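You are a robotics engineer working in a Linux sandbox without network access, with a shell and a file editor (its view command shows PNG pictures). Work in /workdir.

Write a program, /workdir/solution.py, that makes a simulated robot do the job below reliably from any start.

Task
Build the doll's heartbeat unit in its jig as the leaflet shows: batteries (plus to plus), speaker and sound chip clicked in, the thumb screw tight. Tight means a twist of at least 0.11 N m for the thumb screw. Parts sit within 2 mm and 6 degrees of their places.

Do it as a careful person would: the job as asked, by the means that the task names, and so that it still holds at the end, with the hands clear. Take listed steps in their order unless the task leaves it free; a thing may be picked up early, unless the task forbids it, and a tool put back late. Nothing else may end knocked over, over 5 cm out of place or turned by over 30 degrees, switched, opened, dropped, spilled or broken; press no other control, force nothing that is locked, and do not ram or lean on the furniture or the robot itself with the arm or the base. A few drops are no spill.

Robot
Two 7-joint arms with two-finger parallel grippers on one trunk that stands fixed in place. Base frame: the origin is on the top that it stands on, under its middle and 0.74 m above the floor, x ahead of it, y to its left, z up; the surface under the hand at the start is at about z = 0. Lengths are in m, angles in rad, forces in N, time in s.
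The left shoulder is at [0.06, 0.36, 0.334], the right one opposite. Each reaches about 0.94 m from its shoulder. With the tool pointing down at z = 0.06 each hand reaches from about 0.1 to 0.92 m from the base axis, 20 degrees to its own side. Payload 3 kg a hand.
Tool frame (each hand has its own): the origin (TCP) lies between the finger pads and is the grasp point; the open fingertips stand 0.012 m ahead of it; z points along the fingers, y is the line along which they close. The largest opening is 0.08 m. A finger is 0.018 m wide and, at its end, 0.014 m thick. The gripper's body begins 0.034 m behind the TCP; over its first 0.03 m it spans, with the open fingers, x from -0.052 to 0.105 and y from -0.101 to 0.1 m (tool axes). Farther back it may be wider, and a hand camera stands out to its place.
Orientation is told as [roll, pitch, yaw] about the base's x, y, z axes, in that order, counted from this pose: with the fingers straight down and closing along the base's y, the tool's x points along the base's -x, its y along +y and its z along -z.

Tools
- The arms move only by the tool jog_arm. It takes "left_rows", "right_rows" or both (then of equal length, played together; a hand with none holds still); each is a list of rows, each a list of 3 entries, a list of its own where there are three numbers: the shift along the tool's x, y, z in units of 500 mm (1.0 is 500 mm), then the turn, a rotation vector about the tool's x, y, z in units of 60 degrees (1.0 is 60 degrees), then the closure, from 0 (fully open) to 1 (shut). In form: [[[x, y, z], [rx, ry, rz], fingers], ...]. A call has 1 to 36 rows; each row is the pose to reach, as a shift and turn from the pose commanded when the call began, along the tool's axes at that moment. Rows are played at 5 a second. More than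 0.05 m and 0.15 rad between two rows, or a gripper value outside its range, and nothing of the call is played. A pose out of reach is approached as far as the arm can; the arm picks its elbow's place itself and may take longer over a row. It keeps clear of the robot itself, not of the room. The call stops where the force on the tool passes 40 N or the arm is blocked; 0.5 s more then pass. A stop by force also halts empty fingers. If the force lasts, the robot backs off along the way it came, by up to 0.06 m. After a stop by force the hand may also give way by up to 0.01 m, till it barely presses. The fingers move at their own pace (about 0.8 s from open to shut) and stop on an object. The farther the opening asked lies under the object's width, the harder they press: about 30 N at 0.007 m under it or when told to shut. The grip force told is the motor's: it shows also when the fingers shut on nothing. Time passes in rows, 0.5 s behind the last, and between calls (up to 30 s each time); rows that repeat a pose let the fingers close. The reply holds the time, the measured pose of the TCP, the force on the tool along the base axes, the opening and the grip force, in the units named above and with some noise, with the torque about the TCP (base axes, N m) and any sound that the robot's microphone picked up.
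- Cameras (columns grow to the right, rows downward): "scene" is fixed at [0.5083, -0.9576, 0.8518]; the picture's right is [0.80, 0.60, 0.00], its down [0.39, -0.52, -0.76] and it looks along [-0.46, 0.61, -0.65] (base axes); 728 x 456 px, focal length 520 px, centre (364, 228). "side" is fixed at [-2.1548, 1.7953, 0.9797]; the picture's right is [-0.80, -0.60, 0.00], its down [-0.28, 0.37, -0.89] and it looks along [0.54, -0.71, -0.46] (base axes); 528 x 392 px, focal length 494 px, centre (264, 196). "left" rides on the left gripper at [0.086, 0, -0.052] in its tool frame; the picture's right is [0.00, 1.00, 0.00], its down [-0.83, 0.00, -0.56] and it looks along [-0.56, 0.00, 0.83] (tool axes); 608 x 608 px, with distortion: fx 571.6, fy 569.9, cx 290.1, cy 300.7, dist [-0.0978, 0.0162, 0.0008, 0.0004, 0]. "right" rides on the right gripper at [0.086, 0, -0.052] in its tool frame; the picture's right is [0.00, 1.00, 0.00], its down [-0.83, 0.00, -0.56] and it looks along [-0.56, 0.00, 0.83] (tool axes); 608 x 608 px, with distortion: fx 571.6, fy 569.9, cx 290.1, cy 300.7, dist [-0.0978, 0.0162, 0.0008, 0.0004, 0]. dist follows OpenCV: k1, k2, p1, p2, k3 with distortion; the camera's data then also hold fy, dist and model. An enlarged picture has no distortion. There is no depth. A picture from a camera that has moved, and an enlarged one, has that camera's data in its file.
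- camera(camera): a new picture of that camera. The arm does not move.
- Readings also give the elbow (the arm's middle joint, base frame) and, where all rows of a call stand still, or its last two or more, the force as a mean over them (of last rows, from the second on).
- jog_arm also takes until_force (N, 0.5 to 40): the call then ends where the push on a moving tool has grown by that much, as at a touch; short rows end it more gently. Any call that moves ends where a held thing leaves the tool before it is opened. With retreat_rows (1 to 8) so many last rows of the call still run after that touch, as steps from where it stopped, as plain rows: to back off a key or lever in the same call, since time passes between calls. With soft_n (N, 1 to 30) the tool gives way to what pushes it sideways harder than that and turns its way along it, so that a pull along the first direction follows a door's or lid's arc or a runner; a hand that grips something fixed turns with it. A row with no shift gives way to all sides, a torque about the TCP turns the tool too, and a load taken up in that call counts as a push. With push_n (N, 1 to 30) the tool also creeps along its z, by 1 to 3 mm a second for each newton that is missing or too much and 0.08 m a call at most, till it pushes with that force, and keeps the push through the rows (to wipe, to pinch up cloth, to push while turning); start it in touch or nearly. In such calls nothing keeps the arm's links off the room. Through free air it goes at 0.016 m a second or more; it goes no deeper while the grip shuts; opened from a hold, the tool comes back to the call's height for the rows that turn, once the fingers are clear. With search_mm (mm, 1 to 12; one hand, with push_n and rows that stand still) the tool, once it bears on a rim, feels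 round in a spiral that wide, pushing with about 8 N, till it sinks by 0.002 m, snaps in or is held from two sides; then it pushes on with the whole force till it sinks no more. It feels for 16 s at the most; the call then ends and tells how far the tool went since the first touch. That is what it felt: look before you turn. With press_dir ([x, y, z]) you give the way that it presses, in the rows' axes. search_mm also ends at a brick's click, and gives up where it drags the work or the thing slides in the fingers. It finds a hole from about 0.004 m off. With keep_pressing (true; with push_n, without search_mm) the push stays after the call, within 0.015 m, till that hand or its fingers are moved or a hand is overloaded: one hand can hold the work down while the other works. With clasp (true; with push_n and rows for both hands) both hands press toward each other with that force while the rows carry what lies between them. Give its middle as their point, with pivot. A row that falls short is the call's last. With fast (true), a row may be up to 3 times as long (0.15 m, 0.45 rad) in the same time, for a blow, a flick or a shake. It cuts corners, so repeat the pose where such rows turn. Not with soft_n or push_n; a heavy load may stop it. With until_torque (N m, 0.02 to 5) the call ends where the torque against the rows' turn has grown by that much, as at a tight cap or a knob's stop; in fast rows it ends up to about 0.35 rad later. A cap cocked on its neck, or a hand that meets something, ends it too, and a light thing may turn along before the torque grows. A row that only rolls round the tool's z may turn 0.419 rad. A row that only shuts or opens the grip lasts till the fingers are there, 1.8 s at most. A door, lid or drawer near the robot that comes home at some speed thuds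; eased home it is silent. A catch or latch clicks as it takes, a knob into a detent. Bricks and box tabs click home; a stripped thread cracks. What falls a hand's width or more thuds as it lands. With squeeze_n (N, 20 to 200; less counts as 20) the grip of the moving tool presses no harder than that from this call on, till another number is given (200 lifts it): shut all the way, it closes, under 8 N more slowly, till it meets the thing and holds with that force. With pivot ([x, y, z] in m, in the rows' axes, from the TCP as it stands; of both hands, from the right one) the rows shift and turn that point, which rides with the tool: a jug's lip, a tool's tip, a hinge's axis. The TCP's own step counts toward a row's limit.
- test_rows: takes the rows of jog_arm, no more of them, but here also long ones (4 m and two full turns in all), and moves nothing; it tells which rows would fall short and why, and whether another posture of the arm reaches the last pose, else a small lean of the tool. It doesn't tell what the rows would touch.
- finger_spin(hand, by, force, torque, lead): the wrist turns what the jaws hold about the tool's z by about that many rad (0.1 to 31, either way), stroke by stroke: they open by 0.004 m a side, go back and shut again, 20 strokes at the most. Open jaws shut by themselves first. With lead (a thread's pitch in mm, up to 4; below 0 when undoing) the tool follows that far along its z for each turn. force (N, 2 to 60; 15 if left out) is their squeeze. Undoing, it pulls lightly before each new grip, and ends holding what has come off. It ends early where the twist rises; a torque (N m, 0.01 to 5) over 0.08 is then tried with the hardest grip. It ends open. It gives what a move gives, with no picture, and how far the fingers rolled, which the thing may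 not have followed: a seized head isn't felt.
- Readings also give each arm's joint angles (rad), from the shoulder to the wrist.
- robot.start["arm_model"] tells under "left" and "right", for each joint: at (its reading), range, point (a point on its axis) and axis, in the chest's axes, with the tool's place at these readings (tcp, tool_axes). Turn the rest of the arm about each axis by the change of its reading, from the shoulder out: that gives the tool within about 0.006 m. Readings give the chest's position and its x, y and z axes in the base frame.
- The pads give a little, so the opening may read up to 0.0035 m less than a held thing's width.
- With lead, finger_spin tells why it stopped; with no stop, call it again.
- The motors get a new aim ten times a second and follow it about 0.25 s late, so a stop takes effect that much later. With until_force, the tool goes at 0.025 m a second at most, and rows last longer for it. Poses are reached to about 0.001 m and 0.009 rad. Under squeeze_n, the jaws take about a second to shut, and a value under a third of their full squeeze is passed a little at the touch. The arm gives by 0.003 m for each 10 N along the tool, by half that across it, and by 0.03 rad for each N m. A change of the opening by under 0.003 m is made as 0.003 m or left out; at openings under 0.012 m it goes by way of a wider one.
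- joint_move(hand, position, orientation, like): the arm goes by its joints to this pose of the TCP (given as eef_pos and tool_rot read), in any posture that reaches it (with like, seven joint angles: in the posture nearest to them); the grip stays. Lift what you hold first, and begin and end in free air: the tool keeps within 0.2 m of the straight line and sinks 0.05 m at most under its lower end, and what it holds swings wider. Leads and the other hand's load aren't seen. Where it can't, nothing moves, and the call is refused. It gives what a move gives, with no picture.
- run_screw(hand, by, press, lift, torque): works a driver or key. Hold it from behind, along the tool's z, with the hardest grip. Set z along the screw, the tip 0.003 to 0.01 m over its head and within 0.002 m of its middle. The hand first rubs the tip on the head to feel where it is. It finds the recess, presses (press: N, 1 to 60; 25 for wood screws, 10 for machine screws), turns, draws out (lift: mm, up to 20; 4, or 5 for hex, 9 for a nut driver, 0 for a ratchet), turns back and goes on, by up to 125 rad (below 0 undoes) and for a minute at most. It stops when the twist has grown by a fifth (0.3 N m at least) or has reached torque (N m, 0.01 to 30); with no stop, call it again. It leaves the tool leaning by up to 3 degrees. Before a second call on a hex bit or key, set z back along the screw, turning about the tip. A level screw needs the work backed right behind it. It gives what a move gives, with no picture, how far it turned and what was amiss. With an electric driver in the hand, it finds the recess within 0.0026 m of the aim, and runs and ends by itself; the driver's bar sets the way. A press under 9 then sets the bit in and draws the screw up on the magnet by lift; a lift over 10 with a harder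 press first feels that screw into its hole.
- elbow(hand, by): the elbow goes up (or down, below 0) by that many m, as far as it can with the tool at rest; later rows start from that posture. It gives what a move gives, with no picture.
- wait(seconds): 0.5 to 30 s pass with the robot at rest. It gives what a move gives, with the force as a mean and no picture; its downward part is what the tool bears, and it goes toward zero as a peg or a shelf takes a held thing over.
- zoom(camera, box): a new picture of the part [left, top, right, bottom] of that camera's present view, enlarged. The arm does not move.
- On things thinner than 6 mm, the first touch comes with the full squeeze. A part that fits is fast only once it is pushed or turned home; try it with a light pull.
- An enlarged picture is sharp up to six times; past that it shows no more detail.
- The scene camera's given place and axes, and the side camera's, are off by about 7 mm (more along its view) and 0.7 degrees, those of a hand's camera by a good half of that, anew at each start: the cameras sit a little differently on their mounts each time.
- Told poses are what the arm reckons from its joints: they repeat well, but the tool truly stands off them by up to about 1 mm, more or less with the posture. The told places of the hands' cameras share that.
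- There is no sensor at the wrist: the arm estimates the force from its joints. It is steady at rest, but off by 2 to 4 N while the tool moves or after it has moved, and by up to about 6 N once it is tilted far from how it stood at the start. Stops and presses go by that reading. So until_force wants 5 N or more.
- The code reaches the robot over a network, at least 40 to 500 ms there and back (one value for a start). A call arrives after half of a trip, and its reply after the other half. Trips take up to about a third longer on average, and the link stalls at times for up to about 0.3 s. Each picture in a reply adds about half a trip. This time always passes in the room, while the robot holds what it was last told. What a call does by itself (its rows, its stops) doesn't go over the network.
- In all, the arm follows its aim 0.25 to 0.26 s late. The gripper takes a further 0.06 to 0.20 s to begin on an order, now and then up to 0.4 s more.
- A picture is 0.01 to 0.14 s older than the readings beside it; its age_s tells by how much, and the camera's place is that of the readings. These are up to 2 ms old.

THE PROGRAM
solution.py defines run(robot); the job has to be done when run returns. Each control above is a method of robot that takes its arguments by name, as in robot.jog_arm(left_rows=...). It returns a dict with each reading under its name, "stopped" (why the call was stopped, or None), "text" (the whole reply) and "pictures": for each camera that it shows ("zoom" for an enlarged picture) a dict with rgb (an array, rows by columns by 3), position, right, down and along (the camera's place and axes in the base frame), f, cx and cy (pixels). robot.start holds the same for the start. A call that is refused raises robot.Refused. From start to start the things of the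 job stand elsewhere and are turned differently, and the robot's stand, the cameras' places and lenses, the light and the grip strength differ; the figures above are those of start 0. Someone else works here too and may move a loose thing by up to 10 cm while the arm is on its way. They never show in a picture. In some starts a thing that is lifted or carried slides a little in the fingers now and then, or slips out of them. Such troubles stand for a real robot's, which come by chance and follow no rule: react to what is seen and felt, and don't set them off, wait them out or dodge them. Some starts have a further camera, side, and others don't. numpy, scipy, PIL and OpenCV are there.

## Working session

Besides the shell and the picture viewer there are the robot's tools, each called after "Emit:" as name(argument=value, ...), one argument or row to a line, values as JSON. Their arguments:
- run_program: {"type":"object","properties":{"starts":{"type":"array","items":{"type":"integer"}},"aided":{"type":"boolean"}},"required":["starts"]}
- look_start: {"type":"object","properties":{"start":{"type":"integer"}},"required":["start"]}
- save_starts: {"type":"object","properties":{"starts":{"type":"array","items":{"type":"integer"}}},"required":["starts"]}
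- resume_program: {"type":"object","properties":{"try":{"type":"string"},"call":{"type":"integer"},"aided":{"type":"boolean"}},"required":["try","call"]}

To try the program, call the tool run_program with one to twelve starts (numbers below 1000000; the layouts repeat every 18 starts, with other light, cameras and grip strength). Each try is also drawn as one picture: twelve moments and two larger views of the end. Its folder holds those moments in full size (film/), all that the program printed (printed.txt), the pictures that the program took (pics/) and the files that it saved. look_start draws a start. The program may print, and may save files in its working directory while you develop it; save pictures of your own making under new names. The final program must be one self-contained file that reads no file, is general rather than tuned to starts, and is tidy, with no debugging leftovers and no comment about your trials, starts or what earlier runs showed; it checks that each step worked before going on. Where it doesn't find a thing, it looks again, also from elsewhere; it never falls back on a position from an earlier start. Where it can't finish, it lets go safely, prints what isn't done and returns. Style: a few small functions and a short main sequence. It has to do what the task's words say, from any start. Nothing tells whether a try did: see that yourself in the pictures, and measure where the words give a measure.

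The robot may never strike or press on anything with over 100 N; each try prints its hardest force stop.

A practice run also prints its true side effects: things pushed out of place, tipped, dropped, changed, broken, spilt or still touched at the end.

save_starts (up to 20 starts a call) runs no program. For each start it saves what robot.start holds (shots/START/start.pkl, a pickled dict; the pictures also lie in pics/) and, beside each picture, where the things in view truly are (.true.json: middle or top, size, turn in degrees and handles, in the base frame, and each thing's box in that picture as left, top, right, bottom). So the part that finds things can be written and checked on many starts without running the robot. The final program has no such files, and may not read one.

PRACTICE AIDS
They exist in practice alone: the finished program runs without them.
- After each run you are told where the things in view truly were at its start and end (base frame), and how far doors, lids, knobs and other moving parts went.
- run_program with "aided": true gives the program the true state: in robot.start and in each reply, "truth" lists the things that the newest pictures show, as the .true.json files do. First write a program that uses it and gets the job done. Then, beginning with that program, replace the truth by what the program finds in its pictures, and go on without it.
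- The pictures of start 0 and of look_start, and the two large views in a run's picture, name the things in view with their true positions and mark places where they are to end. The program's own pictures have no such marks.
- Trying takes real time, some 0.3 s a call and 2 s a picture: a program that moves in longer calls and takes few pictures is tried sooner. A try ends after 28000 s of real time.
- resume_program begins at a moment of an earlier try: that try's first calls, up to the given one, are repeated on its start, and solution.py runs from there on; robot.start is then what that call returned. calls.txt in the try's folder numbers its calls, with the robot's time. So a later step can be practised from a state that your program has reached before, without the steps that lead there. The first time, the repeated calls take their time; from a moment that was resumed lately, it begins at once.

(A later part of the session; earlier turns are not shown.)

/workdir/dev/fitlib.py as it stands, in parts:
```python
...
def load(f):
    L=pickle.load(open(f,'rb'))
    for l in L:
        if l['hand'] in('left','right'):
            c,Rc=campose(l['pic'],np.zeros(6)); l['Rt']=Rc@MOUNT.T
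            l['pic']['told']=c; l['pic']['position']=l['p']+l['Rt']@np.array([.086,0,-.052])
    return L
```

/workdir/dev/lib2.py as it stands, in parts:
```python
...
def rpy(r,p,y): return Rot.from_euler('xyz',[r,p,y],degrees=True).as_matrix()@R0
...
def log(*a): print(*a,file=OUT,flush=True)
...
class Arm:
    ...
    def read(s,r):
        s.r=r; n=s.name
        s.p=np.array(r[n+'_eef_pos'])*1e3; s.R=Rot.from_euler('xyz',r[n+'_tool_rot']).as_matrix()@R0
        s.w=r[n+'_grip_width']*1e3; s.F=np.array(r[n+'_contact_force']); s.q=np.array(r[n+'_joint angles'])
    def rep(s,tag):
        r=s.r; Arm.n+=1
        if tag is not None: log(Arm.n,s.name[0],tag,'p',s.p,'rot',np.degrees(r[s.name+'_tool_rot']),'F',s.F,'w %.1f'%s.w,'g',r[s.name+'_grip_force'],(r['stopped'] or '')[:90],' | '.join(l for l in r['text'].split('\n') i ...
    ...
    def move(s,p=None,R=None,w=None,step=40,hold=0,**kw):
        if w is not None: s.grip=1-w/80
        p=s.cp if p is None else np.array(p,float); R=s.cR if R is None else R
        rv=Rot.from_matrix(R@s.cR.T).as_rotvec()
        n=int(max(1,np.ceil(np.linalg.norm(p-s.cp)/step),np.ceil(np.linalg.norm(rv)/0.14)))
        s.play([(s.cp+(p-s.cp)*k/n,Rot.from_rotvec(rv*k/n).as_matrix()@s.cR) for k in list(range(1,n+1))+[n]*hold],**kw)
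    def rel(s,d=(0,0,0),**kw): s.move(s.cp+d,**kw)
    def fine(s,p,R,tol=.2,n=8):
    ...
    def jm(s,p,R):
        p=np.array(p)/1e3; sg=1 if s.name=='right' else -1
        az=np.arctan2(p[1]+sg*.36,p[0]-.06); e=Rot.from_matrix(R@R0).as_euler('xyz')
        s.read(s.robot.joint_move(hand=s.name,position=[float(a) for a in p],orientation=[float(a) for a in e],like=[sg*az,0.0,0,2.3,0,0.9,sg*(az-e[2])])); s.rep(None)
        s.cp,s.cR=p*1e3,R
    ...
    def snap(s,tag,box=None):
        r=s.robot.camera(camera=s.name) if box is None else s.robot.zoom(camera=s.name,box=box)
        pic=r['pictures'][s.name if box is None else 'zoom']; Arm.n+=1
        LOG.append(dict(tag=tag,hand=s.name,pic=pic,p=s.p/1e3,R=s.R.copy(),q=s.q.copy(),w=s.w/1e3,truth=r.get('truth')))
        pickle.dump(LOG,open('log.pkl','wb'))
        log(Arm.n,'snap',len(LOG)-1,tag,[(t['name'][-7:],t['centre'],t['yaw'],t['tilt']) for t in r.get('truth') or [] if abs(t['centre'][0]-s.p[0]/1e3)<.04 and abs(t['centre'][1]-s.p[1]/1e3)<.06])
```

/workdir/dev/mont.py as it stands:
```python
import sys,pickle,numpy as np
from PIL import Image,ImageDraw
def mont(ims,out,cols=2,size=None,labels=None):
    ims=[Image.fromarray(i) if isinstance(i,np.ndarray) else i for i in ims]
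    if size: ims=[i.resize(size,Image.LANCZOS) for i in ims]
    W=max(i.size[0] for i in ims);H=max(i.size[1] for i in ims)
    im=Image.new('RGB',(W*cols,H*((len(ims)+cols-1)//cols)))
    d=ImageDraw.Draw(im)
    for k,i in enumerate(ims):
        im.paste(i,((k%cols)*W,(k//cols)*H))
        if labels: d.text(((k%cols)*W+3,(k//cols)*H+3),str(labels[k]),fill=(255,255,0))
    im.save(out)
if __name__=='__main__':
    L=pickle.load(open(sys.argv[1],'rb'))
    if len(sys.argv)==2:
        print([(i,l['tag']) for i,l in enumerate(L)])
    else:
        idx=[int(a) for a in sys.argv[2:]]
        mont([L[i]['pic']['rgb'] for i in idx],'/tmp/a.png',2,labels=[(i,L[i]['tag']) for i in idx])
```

```bash
cd /workdir/dev; python3 - <<E
import json,glob
for s in range(18):
    d={}
    for f in glob.glob(f'/workdir/shots/{s}/pics/*.true.json'):
        for t in json.load(open(f))['things']:
            d[(t['name'],round(t['centre'][0],2) if t['name'] in('battery','leaflet') else 0,round(t['centre'][1],1) if t['name']=='leaflet' else 0)]=t
    o=[]
    for k,t in sorted(d.items()):
        if any(a in k[0] for a in('case','lid','speaker','board')) or (k[0]=='leaflet' and t['centre'][1]<.3): o.append('%s(%d,%d,%d)'%(k[0].split()[-1][:4],t['centre'][0]*1e3,t['centre'][1]*1e3,t['yaw']+90))
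    print(s,' '.join(o))
print(set(k[0] for k in d))
E
cat ex5.py | head -30
```

```text
0 boar(330,-216,1) case(322,143,6) lid(123,14,-19) leaf(559,-155,-1) spea(187,-175,27)
1 boar(350,-218,6) case(325,145,18) lid(198,120,-25) leaf(558,-46,-5) spea(148,-127,-18)
2 boar(340,-220,0) case(331,182,22) lid(108,61,-7) leaf(559,-9,3) spea(148,-112,3)
3 boar(326,-217,2) case(354,141,-13) lid(236,155,13) leaf(554,0,4) spea(222,-195,-17)
4 boar(353,-222,-4) case(361,168,4) lid(183,101,6) leaf(555,13,-7) spea(183,-112,-21)
5 boar(340,-220,0) case(368,128,-6) lid(217,145,-2) leaf(554,-21,5) spea(178,-97,-9)
6 boar(340,-220,0) case(324,131,-3) lid(177,139,9) leaf(558,-67,5) spea(225,-190,23)
7 boar(342,-223,-2) case(342,142,0) lid(213,128,24) leaf(551,-46,3) spea(215,-83,5)
8 boar(335,-224,4) case(355,148,6) lid(244,160,15) leaf(559,-148,-5) spea(143,-87,-30)
9 boar(395,-372,1) case(477,-10,25) lid(143,-114,-38) leaf(569,-333,1)
10 boar(340,-220,0) case(343,144,-26) lid(160,133,-5) leaf(554,79,-2) spea(189,-144,27)
11 boar(343,-217,2) case(374,129,15) lid(176,109,-26) leaf(563,25,-3) spea(241,-184,20)
12 boar(340,-220,0) case(371,123,-10) lid(263,176,-4) leaf(546,-50,-2) spea(133,-64,33)
13 boar(344,-222,2) case(387,136,31) lid(222,161,-34) leaf(569,-180,-4) spea(220,-199,16)
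14 boar(340,-220,0) case(338,171,6) lid(146,136,-19) leaf(546,40,9) spea(190,-145,38)
15 boar(340,-220,0) case(409,127,-22) lid(241,164,-13) leaf(582,-102,1) spea(207,-113,30)
16 boar(331,-220,-3) case(345,143,8) lid(185,111,-5) leaf(543,-177,-2) spea(192,-89,8)
17 boar(331,-221,0) case(381,159,25) lid(188,153,-10) leaf(556,-150,-1) spea(169,-153,38)
{'hollow doll leg', 'speaker', 'battery', 'sound chip', 'heartbeat lid', 'heartbeat case', 'leaflet', 'thumb screw', 'hollow doll head', 'circuit board'}
def run(robot):
    L,R=Arm(robot,'left'),Arm(robot,'right')
    L.move([L.p[0],L.p[1],370],tag=None); R.move([R.p[0],R.p[1],370],tag=None)
    L.jm([300,680,370],rpy(0,0,30))
    R.jm([330,0,250],rpy(0,0,90))
    Rc=rpy(0,0,90-13.35)
    R.move([354.06,140.55,70],Rc,w=70)
    R.fine([354.06,140.55,13.3],Rc,.4)
    R.rel(w=0,hold=4,tag='shut')
    R.rel([0,0,40],step=10,tag='lift'); R.snap('lifted')
    Rj=rpy(0,0,90)
    R.move([289.8,-60,56],Rj); R.snap('over')
    R.fine([289.8,-60,27.5],Rj)
    R.rel([0,0,-12],step=1,until_force=6,tag='down'); R.wait(); R.snap('down')
    R.rel(w=66,hold=3,tag='open'); R.rel([0,0,60]); R.snap('after')
```

```bash
cd /workdir/dev; cat > ex10.py <<E
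def run(robot):
    L,R=Arm(robot,'left'),Arm(robot,'right')
    L.move([L.p[0],L.p[1],370],tag=None); R.move([R.p[0],R.p[1],370],tag=None)
    L.jm([300,680,370],rpy(0,0,30))
    R.jm([330,0,250],rpy(0,0,90))
    Rc=rpy(0,0,90-13.35)
    R.move([354.06,140.55,70],Rc,w=70); R.snap('case')
    R.fine([354.06,140.55,13.3],Rc,.4)
    R.rel(w=0,hold=4,tag='shut')
    R.rel([0,0,40],step=10,tag='lift')
    Y=rpy(0,0,90); K=np.array([289.9,-60.1,8])
    R.move([289.8,-60,56],Y)
    R.fine([289.8,-60,27.5],Y)
    R.rel([0,0,-12],step=1,until_force=6,tag='down')
    R.rel(w=66,hold=3,tag='open'); R.rel([0,0,60]); R.snap('after')
    Rc=rpy(0,0,90+13.04); S=np.array([236.4,155.6,0])
    R.move(S+[0,0,80],Rc,w=76); R.fine(S+[0,0,24],Rc,.4); R.rel(w=0,hold=4,tag='shut')
    R.rel([0,0,42],step=10,tag='lift')
    R.move(K+[0,0,58],Y)
    R.fine(K+[0,0,54],Y)
    R.rel([0,0,-32],step=2,until_force=6,tag='down')
    R.rel(w=70,hold=3,tag='open'); R.move(K+[0,0,90],tag=None); R.snap('look')
    S=np.array([199.9,-37,0]); Z=rpy(0,0,90)
    R.move(S+[0,0,80],Z,w=34); R.snap('screw'); R.fine(S+[0,0,26],Z,.3); R.rel(w=0,hold=4,tag='shut'); R.snap('shut')
    R.rel([0,0,45],step=10,tag='lift'); R.snap('z',[190,408,390,608])
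    R.move(K+[0,0,62],Y); R.fine(K+[0,0,56],Y); R.snap('over')
    R.rel([0,0,-14],step=1,until_force=6,tag='down'); R.snap('down')
    for k in range(3):
        R.read(robot.finger_spin(hand='right',by=15,lead=1.0,torque=0.15)); R.rep('spin'); print(R.r['text']); R.snap('spun')
    R.cp,R.cR=R.p.copy(),R.R.copy(); R.rel([0,0,50],w=34,tag='up'); R.snap('end')
E
cat lib2.py ex10.py > ../solution.py
```

```text
(no output)
```

Emit:
run_program(
  starts=[39],
  aided=true,
)

```text
start 39: the program ran to its end; ended at 163 s after 47 calls; force stops 0; side effects: none; picture: runs/013_start39/film.png
truly, at the start (base frame, m): heartbeat case middle [0.354, 0.141, 0.014], turned -103.0 degrees; circuit board middle [0.326, -0.217, 0.018], turned -88.0 degrees; heartbeat lid middle [0.236, 0.155, 0.014], turned -77.0 degrees; battery middle [0.318, -0.305, 0.013], turned -90.0 degrees; battery middle [0.362, -0.305, 0.013], turned -90.0 degrees; speaker middle [0.222, -0.195, 0.007], turned -107.0 degrees; sound chip middle [0.2, -0.004, 0.019], turned -90.0 degrees; thumb screw middle [0.2, -0.037, 0.015], turned -90.0 degrees; leaflet middle [0.554, 0.0, 0.133], turned -86.0 degrees; hollow doll leg middle [0.309, 0.312, 0.016], turned -90.0 degrees; hollow doll head middle [0.31, 0.395, 0.031], turned -90.0 degrees
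truly, at the end (base frame, m): heartbeat case middle [0.29, -0.06, 0.022], turned -90.0 degrees; circuit board middle [0.326, -0.217, 0.018], turned -88.0 degrees; heartbeat lid middle [0.29, -0.06, 0.026], turned -90.0 degrees; battery middle [0.318, -0.305, 0.013], turned -90.0 degrees; battery middle [0.362, -0.305, 0.013], turned -90.0 degrees; speaker middle [0.222, -0.195, 0.007], turned -107.0 degrees; sound chip middle [0.2, -0.004, 0.019], turned -90.0 degrees; thumb screw middle [0.29, -0.06, 0.042], turned -89.0 degrees; leaflet middle [0.554, 0.0, 0.133], turned -86.0 degrees; hollow doll leg middle [0.309, 0.312, 0.016], turned -90.0 degrees; yellow weight middle [0.228, 0.54, 0.016], turned -90.0 degrees; leaflet middle [0.569, 0.66, 0.133], turned -90.0 degrees; yellow plug middle [0.172, 0.526, 0.01], turned -90.0 degrees; hollow doll head middle [0.31, 0.395, 0.031], turned -90.0 degrees
_width: 0.0799
left_grip_force: 0.0
left_joint angles: [-0.946, -0.482, 0.016, 2.457, 0.012, 1.168, -0.414]
left_elbow: [0.018, 0.3, 0.6521]
right_eef_pos: [0.2899, -0.0603, 0.0564]
right_tool_rot: [-0.002, 0.009, -0.858]
right_contact_force: [0.1, -1.3, -2.0]
right_mean force: [-0.09, -1.11, -1.95]
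right_moment: [0.12, -0.1, 0.26]
right_grip_width: 0.03
right_grip_force: 0.0
right_joint angles: [1.176, 0.206, -0.199, 2.765, 0.272, 0.182, 1.573]
right_elbow: [0.1299, -0.234, 0.6269]
chest position: [-0.0001, 0.0001, 0.334]
chest axes: [[1.0, 0.0, 0.0], [0.0, 1.0, 0.0], [0.0, 0.0, 1.0]]
head pan, tilt: [-0.194, 1.134]
fingers rolled: 14.992
strokes: 6
time: 149.6
left_eef_pos: [0.3, 0.68, 0.3699]
left_tool_rot: [-0.003, -0.002, 0.524]
left_contact_force: [0.0, -0.7, -0.7]
left_mean force: [0.04, -0.73, -0.54]
left_moment: [0.2, 0.13, 0.18]
left_grip_width: 0.0799
left_grip_force: 0.1
left_joint angles: [-0.946, -0.482, 0.016, 2.457, 0.01, 1.168, -0.412]
left_elbow: [0.018, 0.3, 0.6521]
right_eef_pos: [0.2905, -0.0607, 0.0551]
right_tool_rot: [-0.007, 0.01, -0.654]
right_contact_force: [-0.8, -0.5, -1.3]
right_mean force: [-0.82, -0.57, -1.32]
right_moment: [0.12, -0.15, 0.05]
right_grip_width: 0.0308
right_grip_force: 0.0
right_joint angles: [1.454, 0.234, -0.422, 2.744, 0.517, 0.216, 1.189]
right_elbow: [0.1109, -0.2181, 0.6241]
chest position: [-0.0001, 0.0001, 0.334]
chest axes: [[1.0, 0.0, 0.0], [0.0, 1.0, 0.0], [0.0, 0.0, 1.0]]
head pan, tilt: [-0.194, 1.134]
fingers rolled: 9.46
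strokes: 5
stopped: the twist at the wrist rose to the torque asked for
time: 161.4
left_eef_pos: [0.3, 0.68, 0.3699]
left_tool_rot: [-0.003, -0.002, 0.524]
left_contact_force: [-0.1, -0.6, -0.7]
left_mean force: [0.09, -0.71, -0.59]
left_moment: [0.2, 0.12, 0.17]
left_grip_width: 0.0799
left_grip_force: 0.0
left_joint angles: [-0.946, -0.482, 0.016, 2.457, 0.01, 1.168, -0.412]
left_elbow: [0.018, 0.3, 0.6521]
right_eef_pos: [0.2906, -0.0609, 0.055]
right_tool_rot: [-0.006, 0.009, -0.78]
right_contact_force: [-0.3, -0.6, -1.1]
right_mean force: [-0.34, -0.49, -1.06]
right_moment: [0.18, -0.1, 0.16]
right_grip_width: 0.0297
right_grip_force: 0.0
right_joint angles: [1.466, 0.236, -0.433, 2.744, 0.536, 0.215, 1.299]
right_elbow: [0.11, -0.2181, 0.624]
chest position: [-0.0001, 0.0001, 0.334]
chest axes: [[1.0, 0.0, 0.0], [0.0, 1.0, 0.0], [0.0, 0.0, 1.0]]
head pan, tilt: [-0.194, 1.134]
fingers rolled: 0.035
strokes: 2
stopped: the twist at the wrist rose to the torque asked for
```

```bash
cd /workdir/dev; ./o | tail -14; python3 mont.py ../runs/013_start39/log.pkl;  python3 mont.py ../runs/013_start39/log.pkl 3 5 6 7 8 11; cat ../runs/013_start39/calls.txt | tail -9
```

```text
33 snap 5 z [('nd chip', [0.2, -0.004, 0.019], -90.0, 0), ('b screw', [0.2, -0.037, 0.06], -90.0, 0)]
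34 r  p [290.  -60.6  69.7] rot [ 0.   0.  89.9] F [ 0.5 -1.1 -1.2] w 18.6 g 41.3  
36 fine 1 [289.8 -60.1  64.4] err [-0.1  0.   0.4] cmd off [ 0.  -0.1  0. ] [ 0.   0.  -0.1]
37 snap 6 over [('at case', [0.29, -0.06, 0.022], -90.0, 0), ('eat lid', [0.29, -0.06, 0.026], -90.0, 0), ('b screw', [0.29, -0.06, 0.053], -90.0, 0)]
38 r down p [290.1 -60.   56.2] rot [ 0.   0.  89.9] F [-1.  -1.  -1.5] w 18.6 g 41.0 stopped in row 10 (right hand): the force on the tool changed by as much as was asked; the 
39 snap 7 down [('at case', [0.29, -0.06, 0.022], -90.0, 0), ('eat lid', [0.29, -0.061, 0.026], -90.0, 0), ('b screw', [0.29, -0.06, 0.045], -90.0, 0)]
40 r spin p [289.9 -60.3  56.4] rot [ -0.1   0.5 -49.2] F [ 0.1 -1.3 -2. ] w 30.0 g 0.0  fingers rolled: 14.992 | strokes: 6
41 snap 8 spun [('at case', [0.29, -0.06, 0.022], -90.0, 0), ('eat lid', [0.291, -0.061, 0.026], -90.0, 0), ('b screw', [0.29, -0.06, 0.043], 131.0, 0)]
42 r spin p [290.5 -60.7  55.1] rot [ -0.4   0.6 -37.5] F [-0.8 -0.5 -1.3] w 30.8 g 0.0 the twist at the wrist rose to the torque asked for fingers rolled: 9.46 | strokes: 5
43 snap 9 spun [('at case', [0.29, -0.06, 0.022], -90.0, 0), ('eat lid', [0.29, -0.06, 0.026], -90.0, 0), ('b screw', [0.29, -0.06, 0.042], -83.0, 0)]
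44 r spin p [290.6 -60.9  55. ] rot [ -0.3   0.5 -44.7] F [-0.3 -0.6 -1.1] w 29.7 g 0.0 the twist at the wrist rose to the torque asked for fingers rolled: 0.035 | strokes: 2
45 snap 10 spun [('at case', [0.29, -0.06, 0.022], -90.0, 0), ('eat lid', [0.29, -0.06, 0.026], -90.0, 0), ('b screw', [0.29, -0.06, 0.042], -89.0, 0)]
46 r up p [290.8 -60.9 105. ] rot [ -0.3   0.5 -44.7] F [ 1.6 -0.4 -0.8] w 33.8 g 0.0  
47 snap 11 end [('at case', [0.29, -0.06, 0.022], -90.0, 0), ('eat lid', [0.29, -0.06, 0.026], -90.0, 0), ('b screw', [0.29, -0.06, 0.042], -89.0, 0)]
[(0, 'case'), (1, 'after'), (2, 'look'), (3, 'screw'), (4, 'shut'), (5, 'z'), (6, 'over'), (7, 'down'), (8, 'spun'), (9, 'spun'), (10, 'spun'), (11, 'end')]
39 51.5 s camera
40 102.3 s finger_spin
41 102.4 s camera
42 149.6 s finger_spin
43 149.8 s camera
44 161.4 s finger_spin
45 161.5 s camera
46 162.5 s jog_arm
47 162.6 s camera
```

View /tmp/a.png

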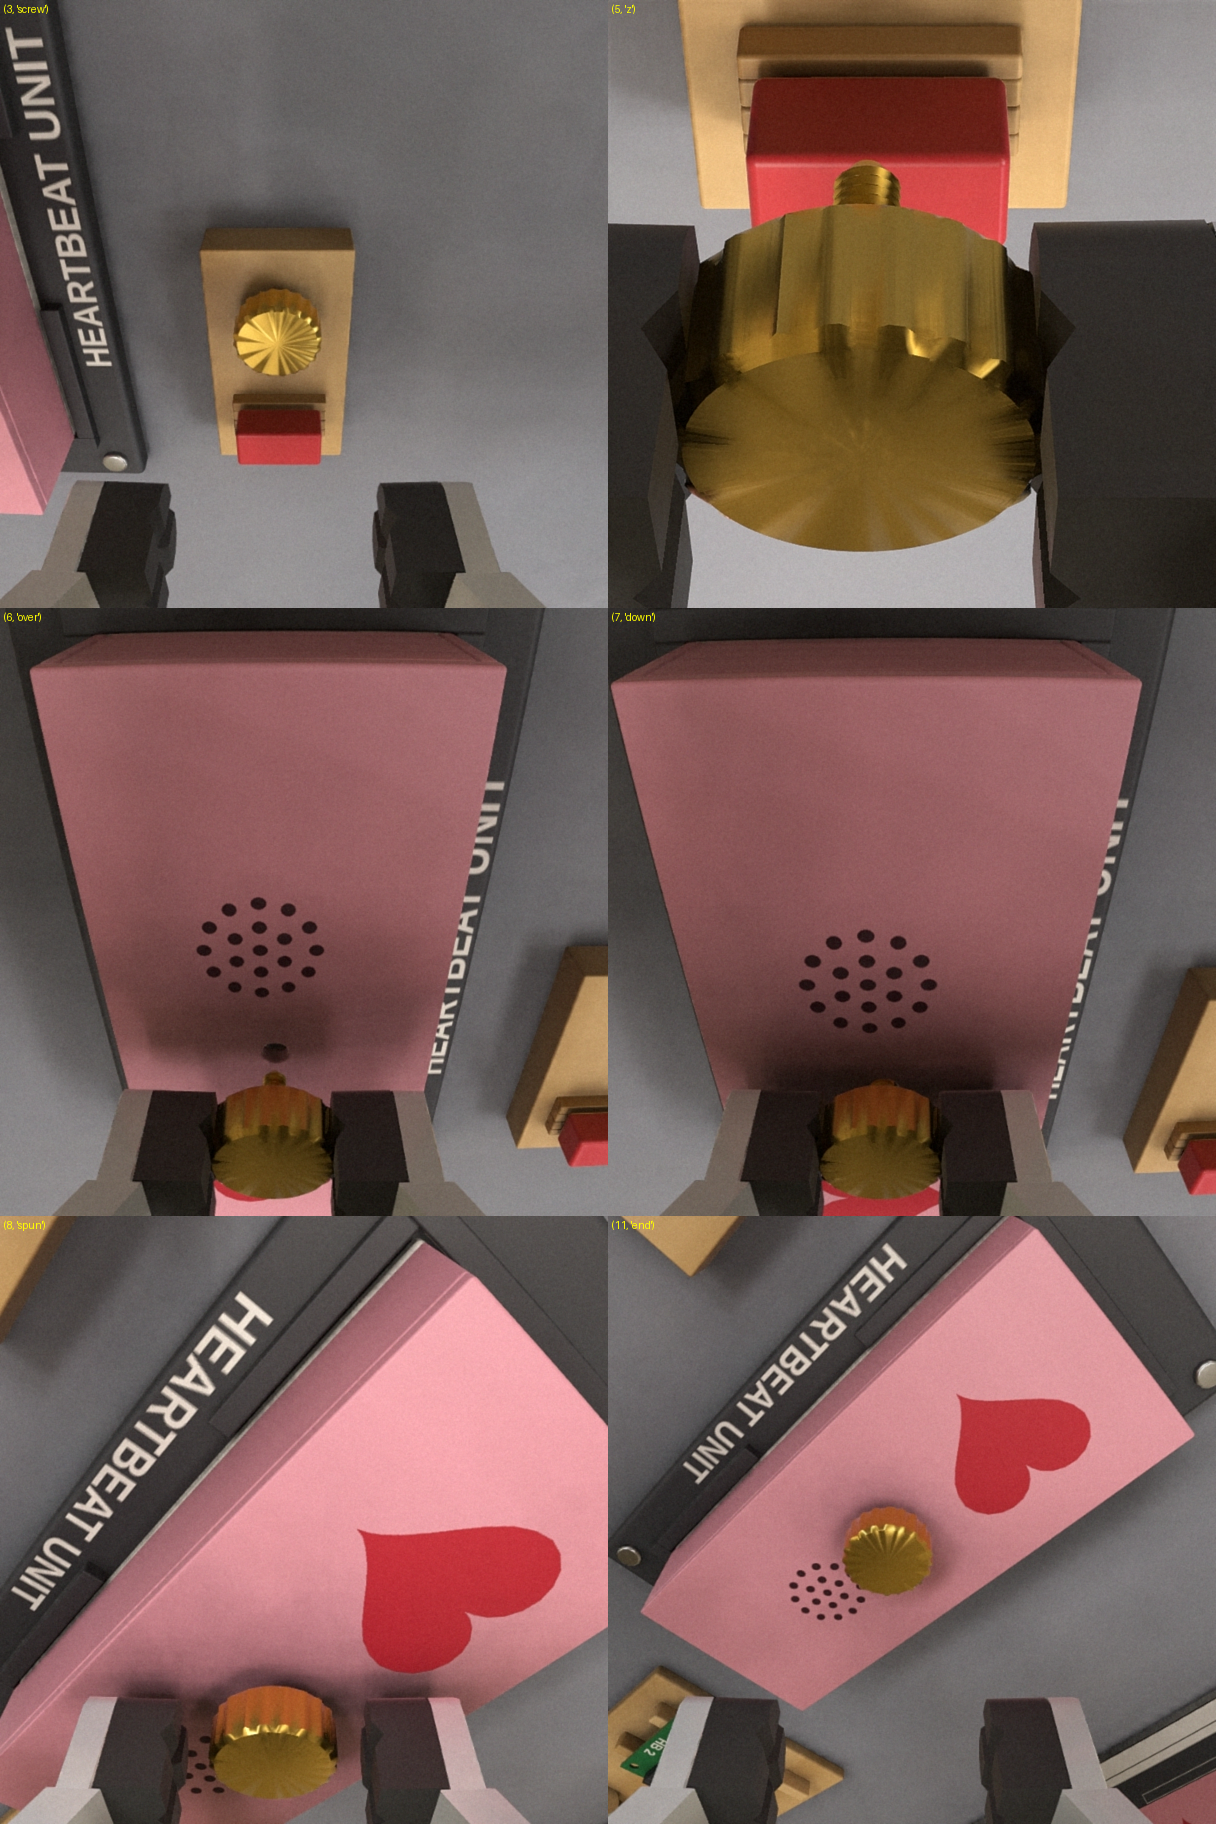

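```bash
cd /workdir/dev; cat > ex11.py <<E
def run(robot):
    R=Arm(robot,'right')
    def yaw():
        t=[t for t in robot.camera(camera='right')['truth'] if 'screw' in t['name']][0]; log('   screw',t['centre'],t['yaw'])
    yaw()
    for tq in (.05,.08,.11,.13,.15,.18,.21,.25,.3,.35,.4,.5):
        R.read(robot.finger_spin(hand='right',by=15,lead=0.7,torque=tq)); R.rep('spin %.2f'%tq); log(R.r['right_moment'],R.r['time']); yaw()
        if 'crack' in R.r['text']: break
E
cat lib2.py ex11.py > ../solution.py
```

```text
(no output)
```

Emit:
resume_program(
  try="013_start39",
  call=40,
  aided=true,
)

```text
start 39: the program ran to its end; ended at 553 s after 25 calls; force stops 0; side effects: none; picture: runs/014_start39/film.png
truly, at the start (base frame, m): heartbeat case middle [0.354, 0.141, 0.014], turned -103.0 degrees; circuit board middle [0.326, -0.217, 0.018], turned -88.0 degrees; heartbeat lid middle [0.236, 0.155, 0.014], turned -77.0 degrees; battery middle [0.318, -0.305, 0.013], turned -90.0 degrees; battery middle [0.362, -0.305, 0.013], turned -90.0 degrees; speaker middle [0.222, -0.195, 0.007], turned -107.0 degrees; sound chip middle [0.2, -0.004, 0.019], turned -90.0 degrees; thumb screw middle [0.2, -0.037, 0.015], turned -90.0 degrees; leaflet middle [0.554, 0.0, 0.133], turned -86.0 degrees; hollow doll leg middle [0.309, 0.312, 0.016], turned -90.0 degrees; hollow doll head middle [0.31, 0.395, 0.031], turned -90.0 degrees
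truly, at the end (base frame, m): heartbeat case middle [0.29, -0.06, 0.022], turned -90.0 degrees; circuit board middle [0.326, -0.217, 0.018], turned -88.0 degrees; heartbeat lid middle [0.29, -0.06, 0.026], turned -90.0 degrees; battery middle [0.318, -0.305, 0.013], turned -90.0 degrees; battery middle [0.362, -0.305, 0.013], turned -90.0 degrees; speaker middle [0.222, -0.195, 0.007], turned -107.0 degrees; sound chip middle [0.2, -0.004, 0.019], turned -90.0 degrees; thumb screw middle [0.29, -0.06, 0.042], turned 116.0 degrees; leaflet middle [0.554, 0.0, 0.133], turned -86.0 degrees; hollow doll leg middle [0.309, 0.312, 0.016], turned -90.0 degrees; yellow weight middle [0.228, 0.54, 0.016], turned -90.0 degrees; leaflet middle [0.569, 0.66, 0.133], turned -90.0 degrees; yellow plug middle [0.172, 0.526, 0.01], turned -90.0 degrees; hollow doll head middle [0.31, 0.395, 0.031], turned -90.0 degrees
```

```bash
cd /workdir/dev; ./o
```

```text
014_start39
   screw [0.29, -0.06, 0.043] 131.0
1 r spin 0.05 p [289.1 -60.   55.6] rot [ 0.3  0.5 -1.8] F [-1.1  0.1 -3.1] w 31.1 g 0.0 the twist at the wrist rose to the torque asked for fingers rolled: 9.023 | strokes: 9
[0.15, -0.25, -0.02] 177.0
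   screw [0.29, -0.06, 0.042] -60.0
2 r spin 0.08 p [289.1 -59.9  55.4] rot [ 0.3  0.4 -8.6] F [-0.2  0.  -2.5] w 31.1 g 0.0 the twist at the wrist rose to the torque asked for fingers rolled: 0.035 | strokes: 2
[0.06, -0.05, 0.12] 188.4
   screw [0.29, -0.06, 0.042] -68.0
3 r spin 0.11 p [289.  -59.7  55.3] rot [  0.2   0.3 -23.9] F [-0.7 -1.2 -1.1] w 30.8 g 0.1 the twist at the wrist rose to the torque asked for fingers rolled: 0.157 | strokes: 2
[0.05, -0.09, 0.02] 200.8
   screw [0.29, -0.06, 0.042] -69.0
4 r spin 0.13 p [288.8 -59.8  55.2] rot [  0.2   0.2 -32.9] F [-0.4 -1.3 -0.5] w 29.7 g 0.0 the twist at the wrist rose to the torque asked for fingers rolled: 0.035 | strokes: 2
[0.17, 0.05, 0.09] 213.1
   screw [0.29, -0.06, 0.042] -78.0
5 r spin 0.15 p [289.  -59.5  55.2] rot [  0.2   0.2 -41.4] F [ 1.4 -1.   0.1] w 29.7 g 0.1 the twist at the wrist rose to the torque asked for fingers rolled: 0.035 | strokes: 2
[0.12, 0.1, 0.18] 224.9
   screw [0.29, -0.06, 0.042] -85.0
6 r spin 0.18 p [289.  -59.3  55. ] rot [  0.1   0.2 -51.4] F [-0.9 -0.3 -1.7] w 29.7 g 0.1 the twist at the wrist rose to the torque asked for fingers rolled: 0.035 | strokes: 2
[0.11, -0.05, 0.1] 236.8
   screw [0.29, -0.06, 0.042] -94.0
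7 r spin 0.21 p [289.7 -58.9  54.6] rot [ -0.1   0.3 -87.5] F [-0.3 -0.5 -0.3] w 29.7 g 0.1 the twist at the wrist rose to the torque asked for fingers rolled: 0.489 | strokes: 2
[0.23, 0.01, 0.1] 250.5
   screw [0.29, -0.06, 0.042] -98.0
8 r spin 0.25 p [289.8 -61.2  55. ] rot [  -0.4    0.3 -107.3] F [-0.2  0.6 -1.1] w 29.7 g 0.0  fingers rolled: 12.758 | strokes: 7
[0.07, -0.02, 0.11] 322.5
   screw [0.29, -0.06, 0.042] -125.0
9 r spin 0.30 p [289.8 -62.7  54.4] rot [ -0.2   0.6 -96.6] F [-1.2  0.7 -0.7] w 29.7 g 0.0  fingers rolled: 12.392 | strokes: 5
[-0.04, -0.05, 0.18] 382.9
   screw [0.29, -0.06, 0.042] -133.0
10 r spin 0.35 p [289.4 -60.9  54. ] rot [ 0.  -0.4 53. ] F [ 0.  -0.2 -0.8] w 30.5 g 0.1 the twist at the wrist rose to the torque asked for fingers rolled: 3.526 | strokes: 5
[0.14, -0.14, -0.02] 427.1
   screw [0.29, -0.06, 0.042] -139.0
11 r spin 0.40 p [290.  -59.8  53.3] rot [  0.   -0.6 -27.6] F [-0.2  0.4 -1.6] w 30.5 g 0.0 the twist at the wrist rose to the torque asked for fingers rolled: 7.365 | strokes: 8
[-0.03, -0.02, 0.11] 488.0
   screw [0.29, -0.06, 0.042] 118.0
12 r spin 0.50 p [289.6 -60.1  53.6] rot [-0.7 -0.7 13.7] F [ 0.  -1.3 -1.7] w 30.8 g 0.0  fingers rolled: 14.992 | strokes: 6
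[0.23, 0.11, 0.09] 553.4
   screw [0.29, -0.06, 0.042] 116.0
```

```bash
cd /workdir/dev
cat ex2.py; python3 mont.py ../runs/004_start3/log.pkl; python3 mont.py ../runs/005_start3/log.pkl; python3 - <<E
import json,glob
for s in (3,9):
  d={}
  for f in glob.glob(f'/workdir/shots/{s}/pics/*.true.json'):
    for t in json.load(open(f))['things']: d[t['name'],tuple(t['centre'])]=t
  for t in d.values(): print({k:v for k,v in t.items() if k!='box'})
E
```

```text
def calib(A,sg):
    J=np.array([0.29,-0.06,0.0])
    for yaw in (90,45,0,-35):
        A.move(J+[0,0,0.11],rpy(0,0,sg*yaw),hold=1); A.snap('cal')
    for yaw in (50,130,175):
        A.move(J+[0,0,0.11],rpy(0,0,sg*yaw),hold=1); A.snap('cal')
    A.move(J+[0,0,0.11],rpy(0,0,sg*90),hold=1)
    A.view(J,0.22,sg*90,25); A.snap('cal')
    A.view(J,0.22,sg*90,-15); A.snap('cal')
    A.move(J+[0.04,0,0.12],rpy(0,0,sg*90)@rx(sg*-20),hold=1); A.snap('cal')
    A.move(J+[0,0,0.06],rpy(0,0,sg*90),hold=1); A.snap('cal')
    A.move(J+[0,0,0.18],rpy(0,0,sg*90),hold=1); A.snap('cal')
    A.move([0.26,-0.13 if sg>0 else 0.06,0.12],rpy(0,0,sg*120),hold=1)
    for g in (0,0.25,0.5,0.75,1):
        A.move(grip=g,hold=3); A.snap('fing')
        if g in(0.5,0.75): A.snap('fingz',[140,330,430,608])
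    A.move(grip=0,hold=3)
def run(robot):
    L,R=Arm(robot,'left'),Arm(robot,'right')
    L.move([L.p[0],L.p[1],0.37]); R.move([R.p[0],R.p[1],0.37])
    L.jm([0.30,0.68,0.37],rpy(0,0,30))
    R.jm([0.33,-0.12,0.30],rpy(0,0,90))
    calib(R,1)
    R.move([0.25,-0.15,0.25],rpy(0,0,140)); R.snap('mast')
    R.move([0.22,-0.03,0.25],rpy(0,0,180)); R.snap('mast')
    R.move([0.22,-0.13,0.12],rpy(0,0,150)@ry(-25)); R.snap('mast')
    R.move([0.33,-0.15,0.30],rpy(0,0,90))
    R.jm([0.30,-0.68,0.37],rpy(0,0,-30))
    L.jm([0.33,0.0,0.30],rpy(0,0,-90))
    calib(L,-1)
    L.move([0.30,0.12,0.20],rpy(0,0,-90))
    L.move([0.30,0.12,0.20],rpy(0,0,90-180),grip=0.7)
    R.jm([0.30,-0.25,0.30],rpy(0,0,90))
    R.view([0.30,0.12,0.20],0.25,90,-45); R.snap('other'); R.snap('otherz',[220,230,360,370])
    L.move(R=rpy(0,0,-45));R.snap('otherz',[220,230,360,370])
    L.move(R=rpy(0,0,0),grip=0);R.snap('other')
    L.move(R=rpy(0,0,-90),grip=1,hold=4);R.snap('otherz',[220,230,360,370])
    save()
[(0, 'over'), (1, 'jig_top'), (2, 'jig_obl'), (3, 'jig_obl45'), (4, 'jig_obl135'), (5, 'case_top'), (6, 'case_top_z1'), (7, 'case_top_z2'), (8, 'case_obl'), (9, 'case_obl30'), (10, 'lid_top'), (11, 'lid_obl'), (12, 'over'), (13, 'tray_top'), (14, 'board_top'), (15, 'board_top_z'), (16, 'board_obl'), (17, 'board_obl2'), (18, 'bat_obl'), (19, 'bat_obl2'), (20, 'spk_obl'), (21, 'spk_obl_z'), (22, 'small_top'), (23, 'small_top_z'), (24, 'small_obl'), (25, 'small_obl2')]
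[(0, 'cal'), (1, 'cal'), (2, 'cal'), (3, 'cal'), (4, 'cal'), (5, 'cal'), (6, 'cal'), (7, 'cal'), (8, 'cal'), (9, 'cal'), (10, 'cal'), (11, 'cal'), (12, 'fing'), (13, 'fing'), (14, 'fing'), (15, 'fingz'), (16, 'fing'), (17, 'fingz'), (18, 'fing'), (19, 'mast'), (20, 'mast'), (21, 'mast'), (22, 'cal'), (23, 'cal'), (24, 'cal'), (25, 'cal'), (26, 'cal'), (27, 'cal'), (28, 'cal'), (29, 'cal'), (30, 'cal'), (31, 'cal'), (32, 'cal'), (33, 'cal'), (34, 'fing'), (35, 'fing'), (36, 'fing'), (37, 'fingz'), (38, 'fing'), (39, 'fingz'), (40, 'fing'), (41, 'other'), (42, 'otherz'), (43, 'otherz'), (44, 'other'), (45, 'otherz')]
{'name': 'heartbeat case', 'centre': [0.354, 0.141, 0.014], 'size': [0.136, 0.059, 0.028], 'yaw': -103.0, 'tilt': 0, 'foot_top_z': [0.0, 0.028]}
{'name': 'circuit board', 'centre': [0.326, -0.217, 0.018], 'size': [0.052, 0.04, 0.007], 'yaw': -88.0, 'tilt': 0, 'foot_top_z': [0.014, 0.021]}
{'name': 'heartbeat lid', 'centre': [0.236, 0.155, 0.014], 'size': [0.136, 0.059, 0.028], 'yaw': -77.0, 'tilt': 0, 'foot_top_z': [0.0, 0.028]}
{'name': 'battery', 'centre': [0.318, -0.305, 0.013], 'size': [0.05, 0.014, 0.014], 'yaw': -90.0, 'tilt': 0, 'foot_top_z': [0.006, 0.02]}
{'name': 'battery', 'centre': [0.362, -0.305, 0.013], 'size': [0.05, 0.014, 0.014], 'yaw': -90.0, 'tilt': 0, 'foot_top_z': [0.006, 0.02]}
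{'name': 'speaker', 'centre': [0.222, -0.195, 0.007], 'size': [0.022, 0.022, 0.014], 'yaw': -107.0, 'tilt': 0, 'foot_top_z': [0.0, 0.014]}
{'name': 'sound chip', 'centre': [0.2, -0.004, 0.019], 'size': [0.012, 0.022, 0.015], 'yaw': -90.0, 'tilt': 0, 'foot_top_z': [0.012, 0.027]}
{'name': 'thumb screw', 'centre': [0.2, -0.037, 0.015], 'size': [0.02, 0.02, 0.018], 'yaw': -90.0, 'tilt': 0, 'foot_top_z': [0.006, 0.024]}
{'name': 'leaflet', 'centre': [0.554, 0.0, 0.133], 'size': [0.42, 0.193, 0.265], 'yaw': -86.0, 'tilt': 0, 'foot_top_z': [0.0, 0.265]}
{'name': 'hollow doll leg', 'centre': [0.309, 0.312, 0.016], 'size': [0.038, 0.038, 0.119], 'yaw': -90.0, 'tilt': 81, 'foot_top_z': [-0.012, 0.044]}
{'name': 'heartbeat case', 'centre': [0.477, -0.01, 0.014], 'size': [0.136, 0.059, 0.028], 'yaw': -65.0, 'tilt': 0, 'foot_top_z': [0.0, 0.028]}
{'name': 'circuit board', 'centre': [0.395, -0.372, 0.018], 'size': [0.052, 0.04, 0.007], 'yaw': -89.0, 'tilt': 0, 'foot_top_z': [0.014, 0.021]}
{'name': 'heartbeat lid', 'centre': [0.143, -0.114, 0.014], 'size': [0.136, 0.059, 0.028], 'yaw': -128.0, 'tilt': 0, 'foot_top_z': [0.0, 0.028]}
{'name': 'battery', 'centre': [0.368, -0.455, 0.013], 'size': [0.05, 0.014, 0.014], 'yaw': -90.0, 'tilt': 0, 'foot_top_z': [0.006, 0.02]}
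{'name': 'battery', 'centre': [0.412, -0.455, 0.013], 'size': [0.05, 0.014, 0.014], 'yaw': -90.0, 'tilt': 0, 'foot_top_z': [0.006, 0.02]}
{'name': 'leaflet', 'centre': [0.569, -0.333, 0.133], 'size': [0.42, 0.193, 0.265], 'yaw': -89.0, 'tilt': 0, 'foot_top_z': [0.0, 0.265]}
{'name': 'hollow doll leg', 'centre': [0.359, 0.162, 0.016], 'size': [0.038, 0.038, 0.119], 'yaw': -90.0, 'tilt': 81, 'foot_top_z': [-0.012, 0.044]}
```

```bash
cd /workdir/dev; python3 mont.py ../runs/004_start3/log.pkl 0 12 20 16; grep -n "over" -B3 -A1 ex1.py | head -30; python3 - <<E
import pickle
from mont import mont
L=pickle.load(open('../runs/005_start3/log.pkl','rb'))
mont([L[i]['pic']['rgb'] for i in (19,20,21,14)],'/tmp/b.png',2,size=(500,500))
for i in (19,20,21): print(L[i]['p'])
E
```

```text
3-    r=L.move([L.p[0],L.p[1],0.37]); print(r['text'])
4-    L.move([0.42,0.45,0.37]); L.move([0.30,0.68,0.37],rpy(0,0,0))
5-    R.move([R.p[0],R.p[1],0.37]); R.move([0.40,-0.2,0.35],rpy(0,0,45))
6:    R.view([0.28,0.0,0],0.42,90,34); r=R.snap('over'); print(r['text'])
7-    R.view([0.30,-0.04,0],0.20,90,34); R.snap('jig_top')
--
16-    R.view([0.236,0.155,0.02],0.20,70,0); R.snap('lid_obl')
17-    R.move([0.40,-0.2,0.35],rpy(0,0,45)); R.move([0.42,-0.45,0.37],rpy(0,0,0)); R.move([0.30,-0.68,0.37])
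18-    L.move([0.42,0.45,0.37]); L.move([0.40,0.2,0.35],rpy(0,0,-45))
19:    L.view([0.28,-0.1,0],0.42,-90,34); L.snap('over')
20-    L.view([0.34,-0.26,0.01],0.20,-90,34); L.snap('tray_top')
[ 0.2499 -0.1501  0.2496]
[ 0.2197 -0.0298  0.25  ]
[ 0.2197 -0.1301  0.1195]
```

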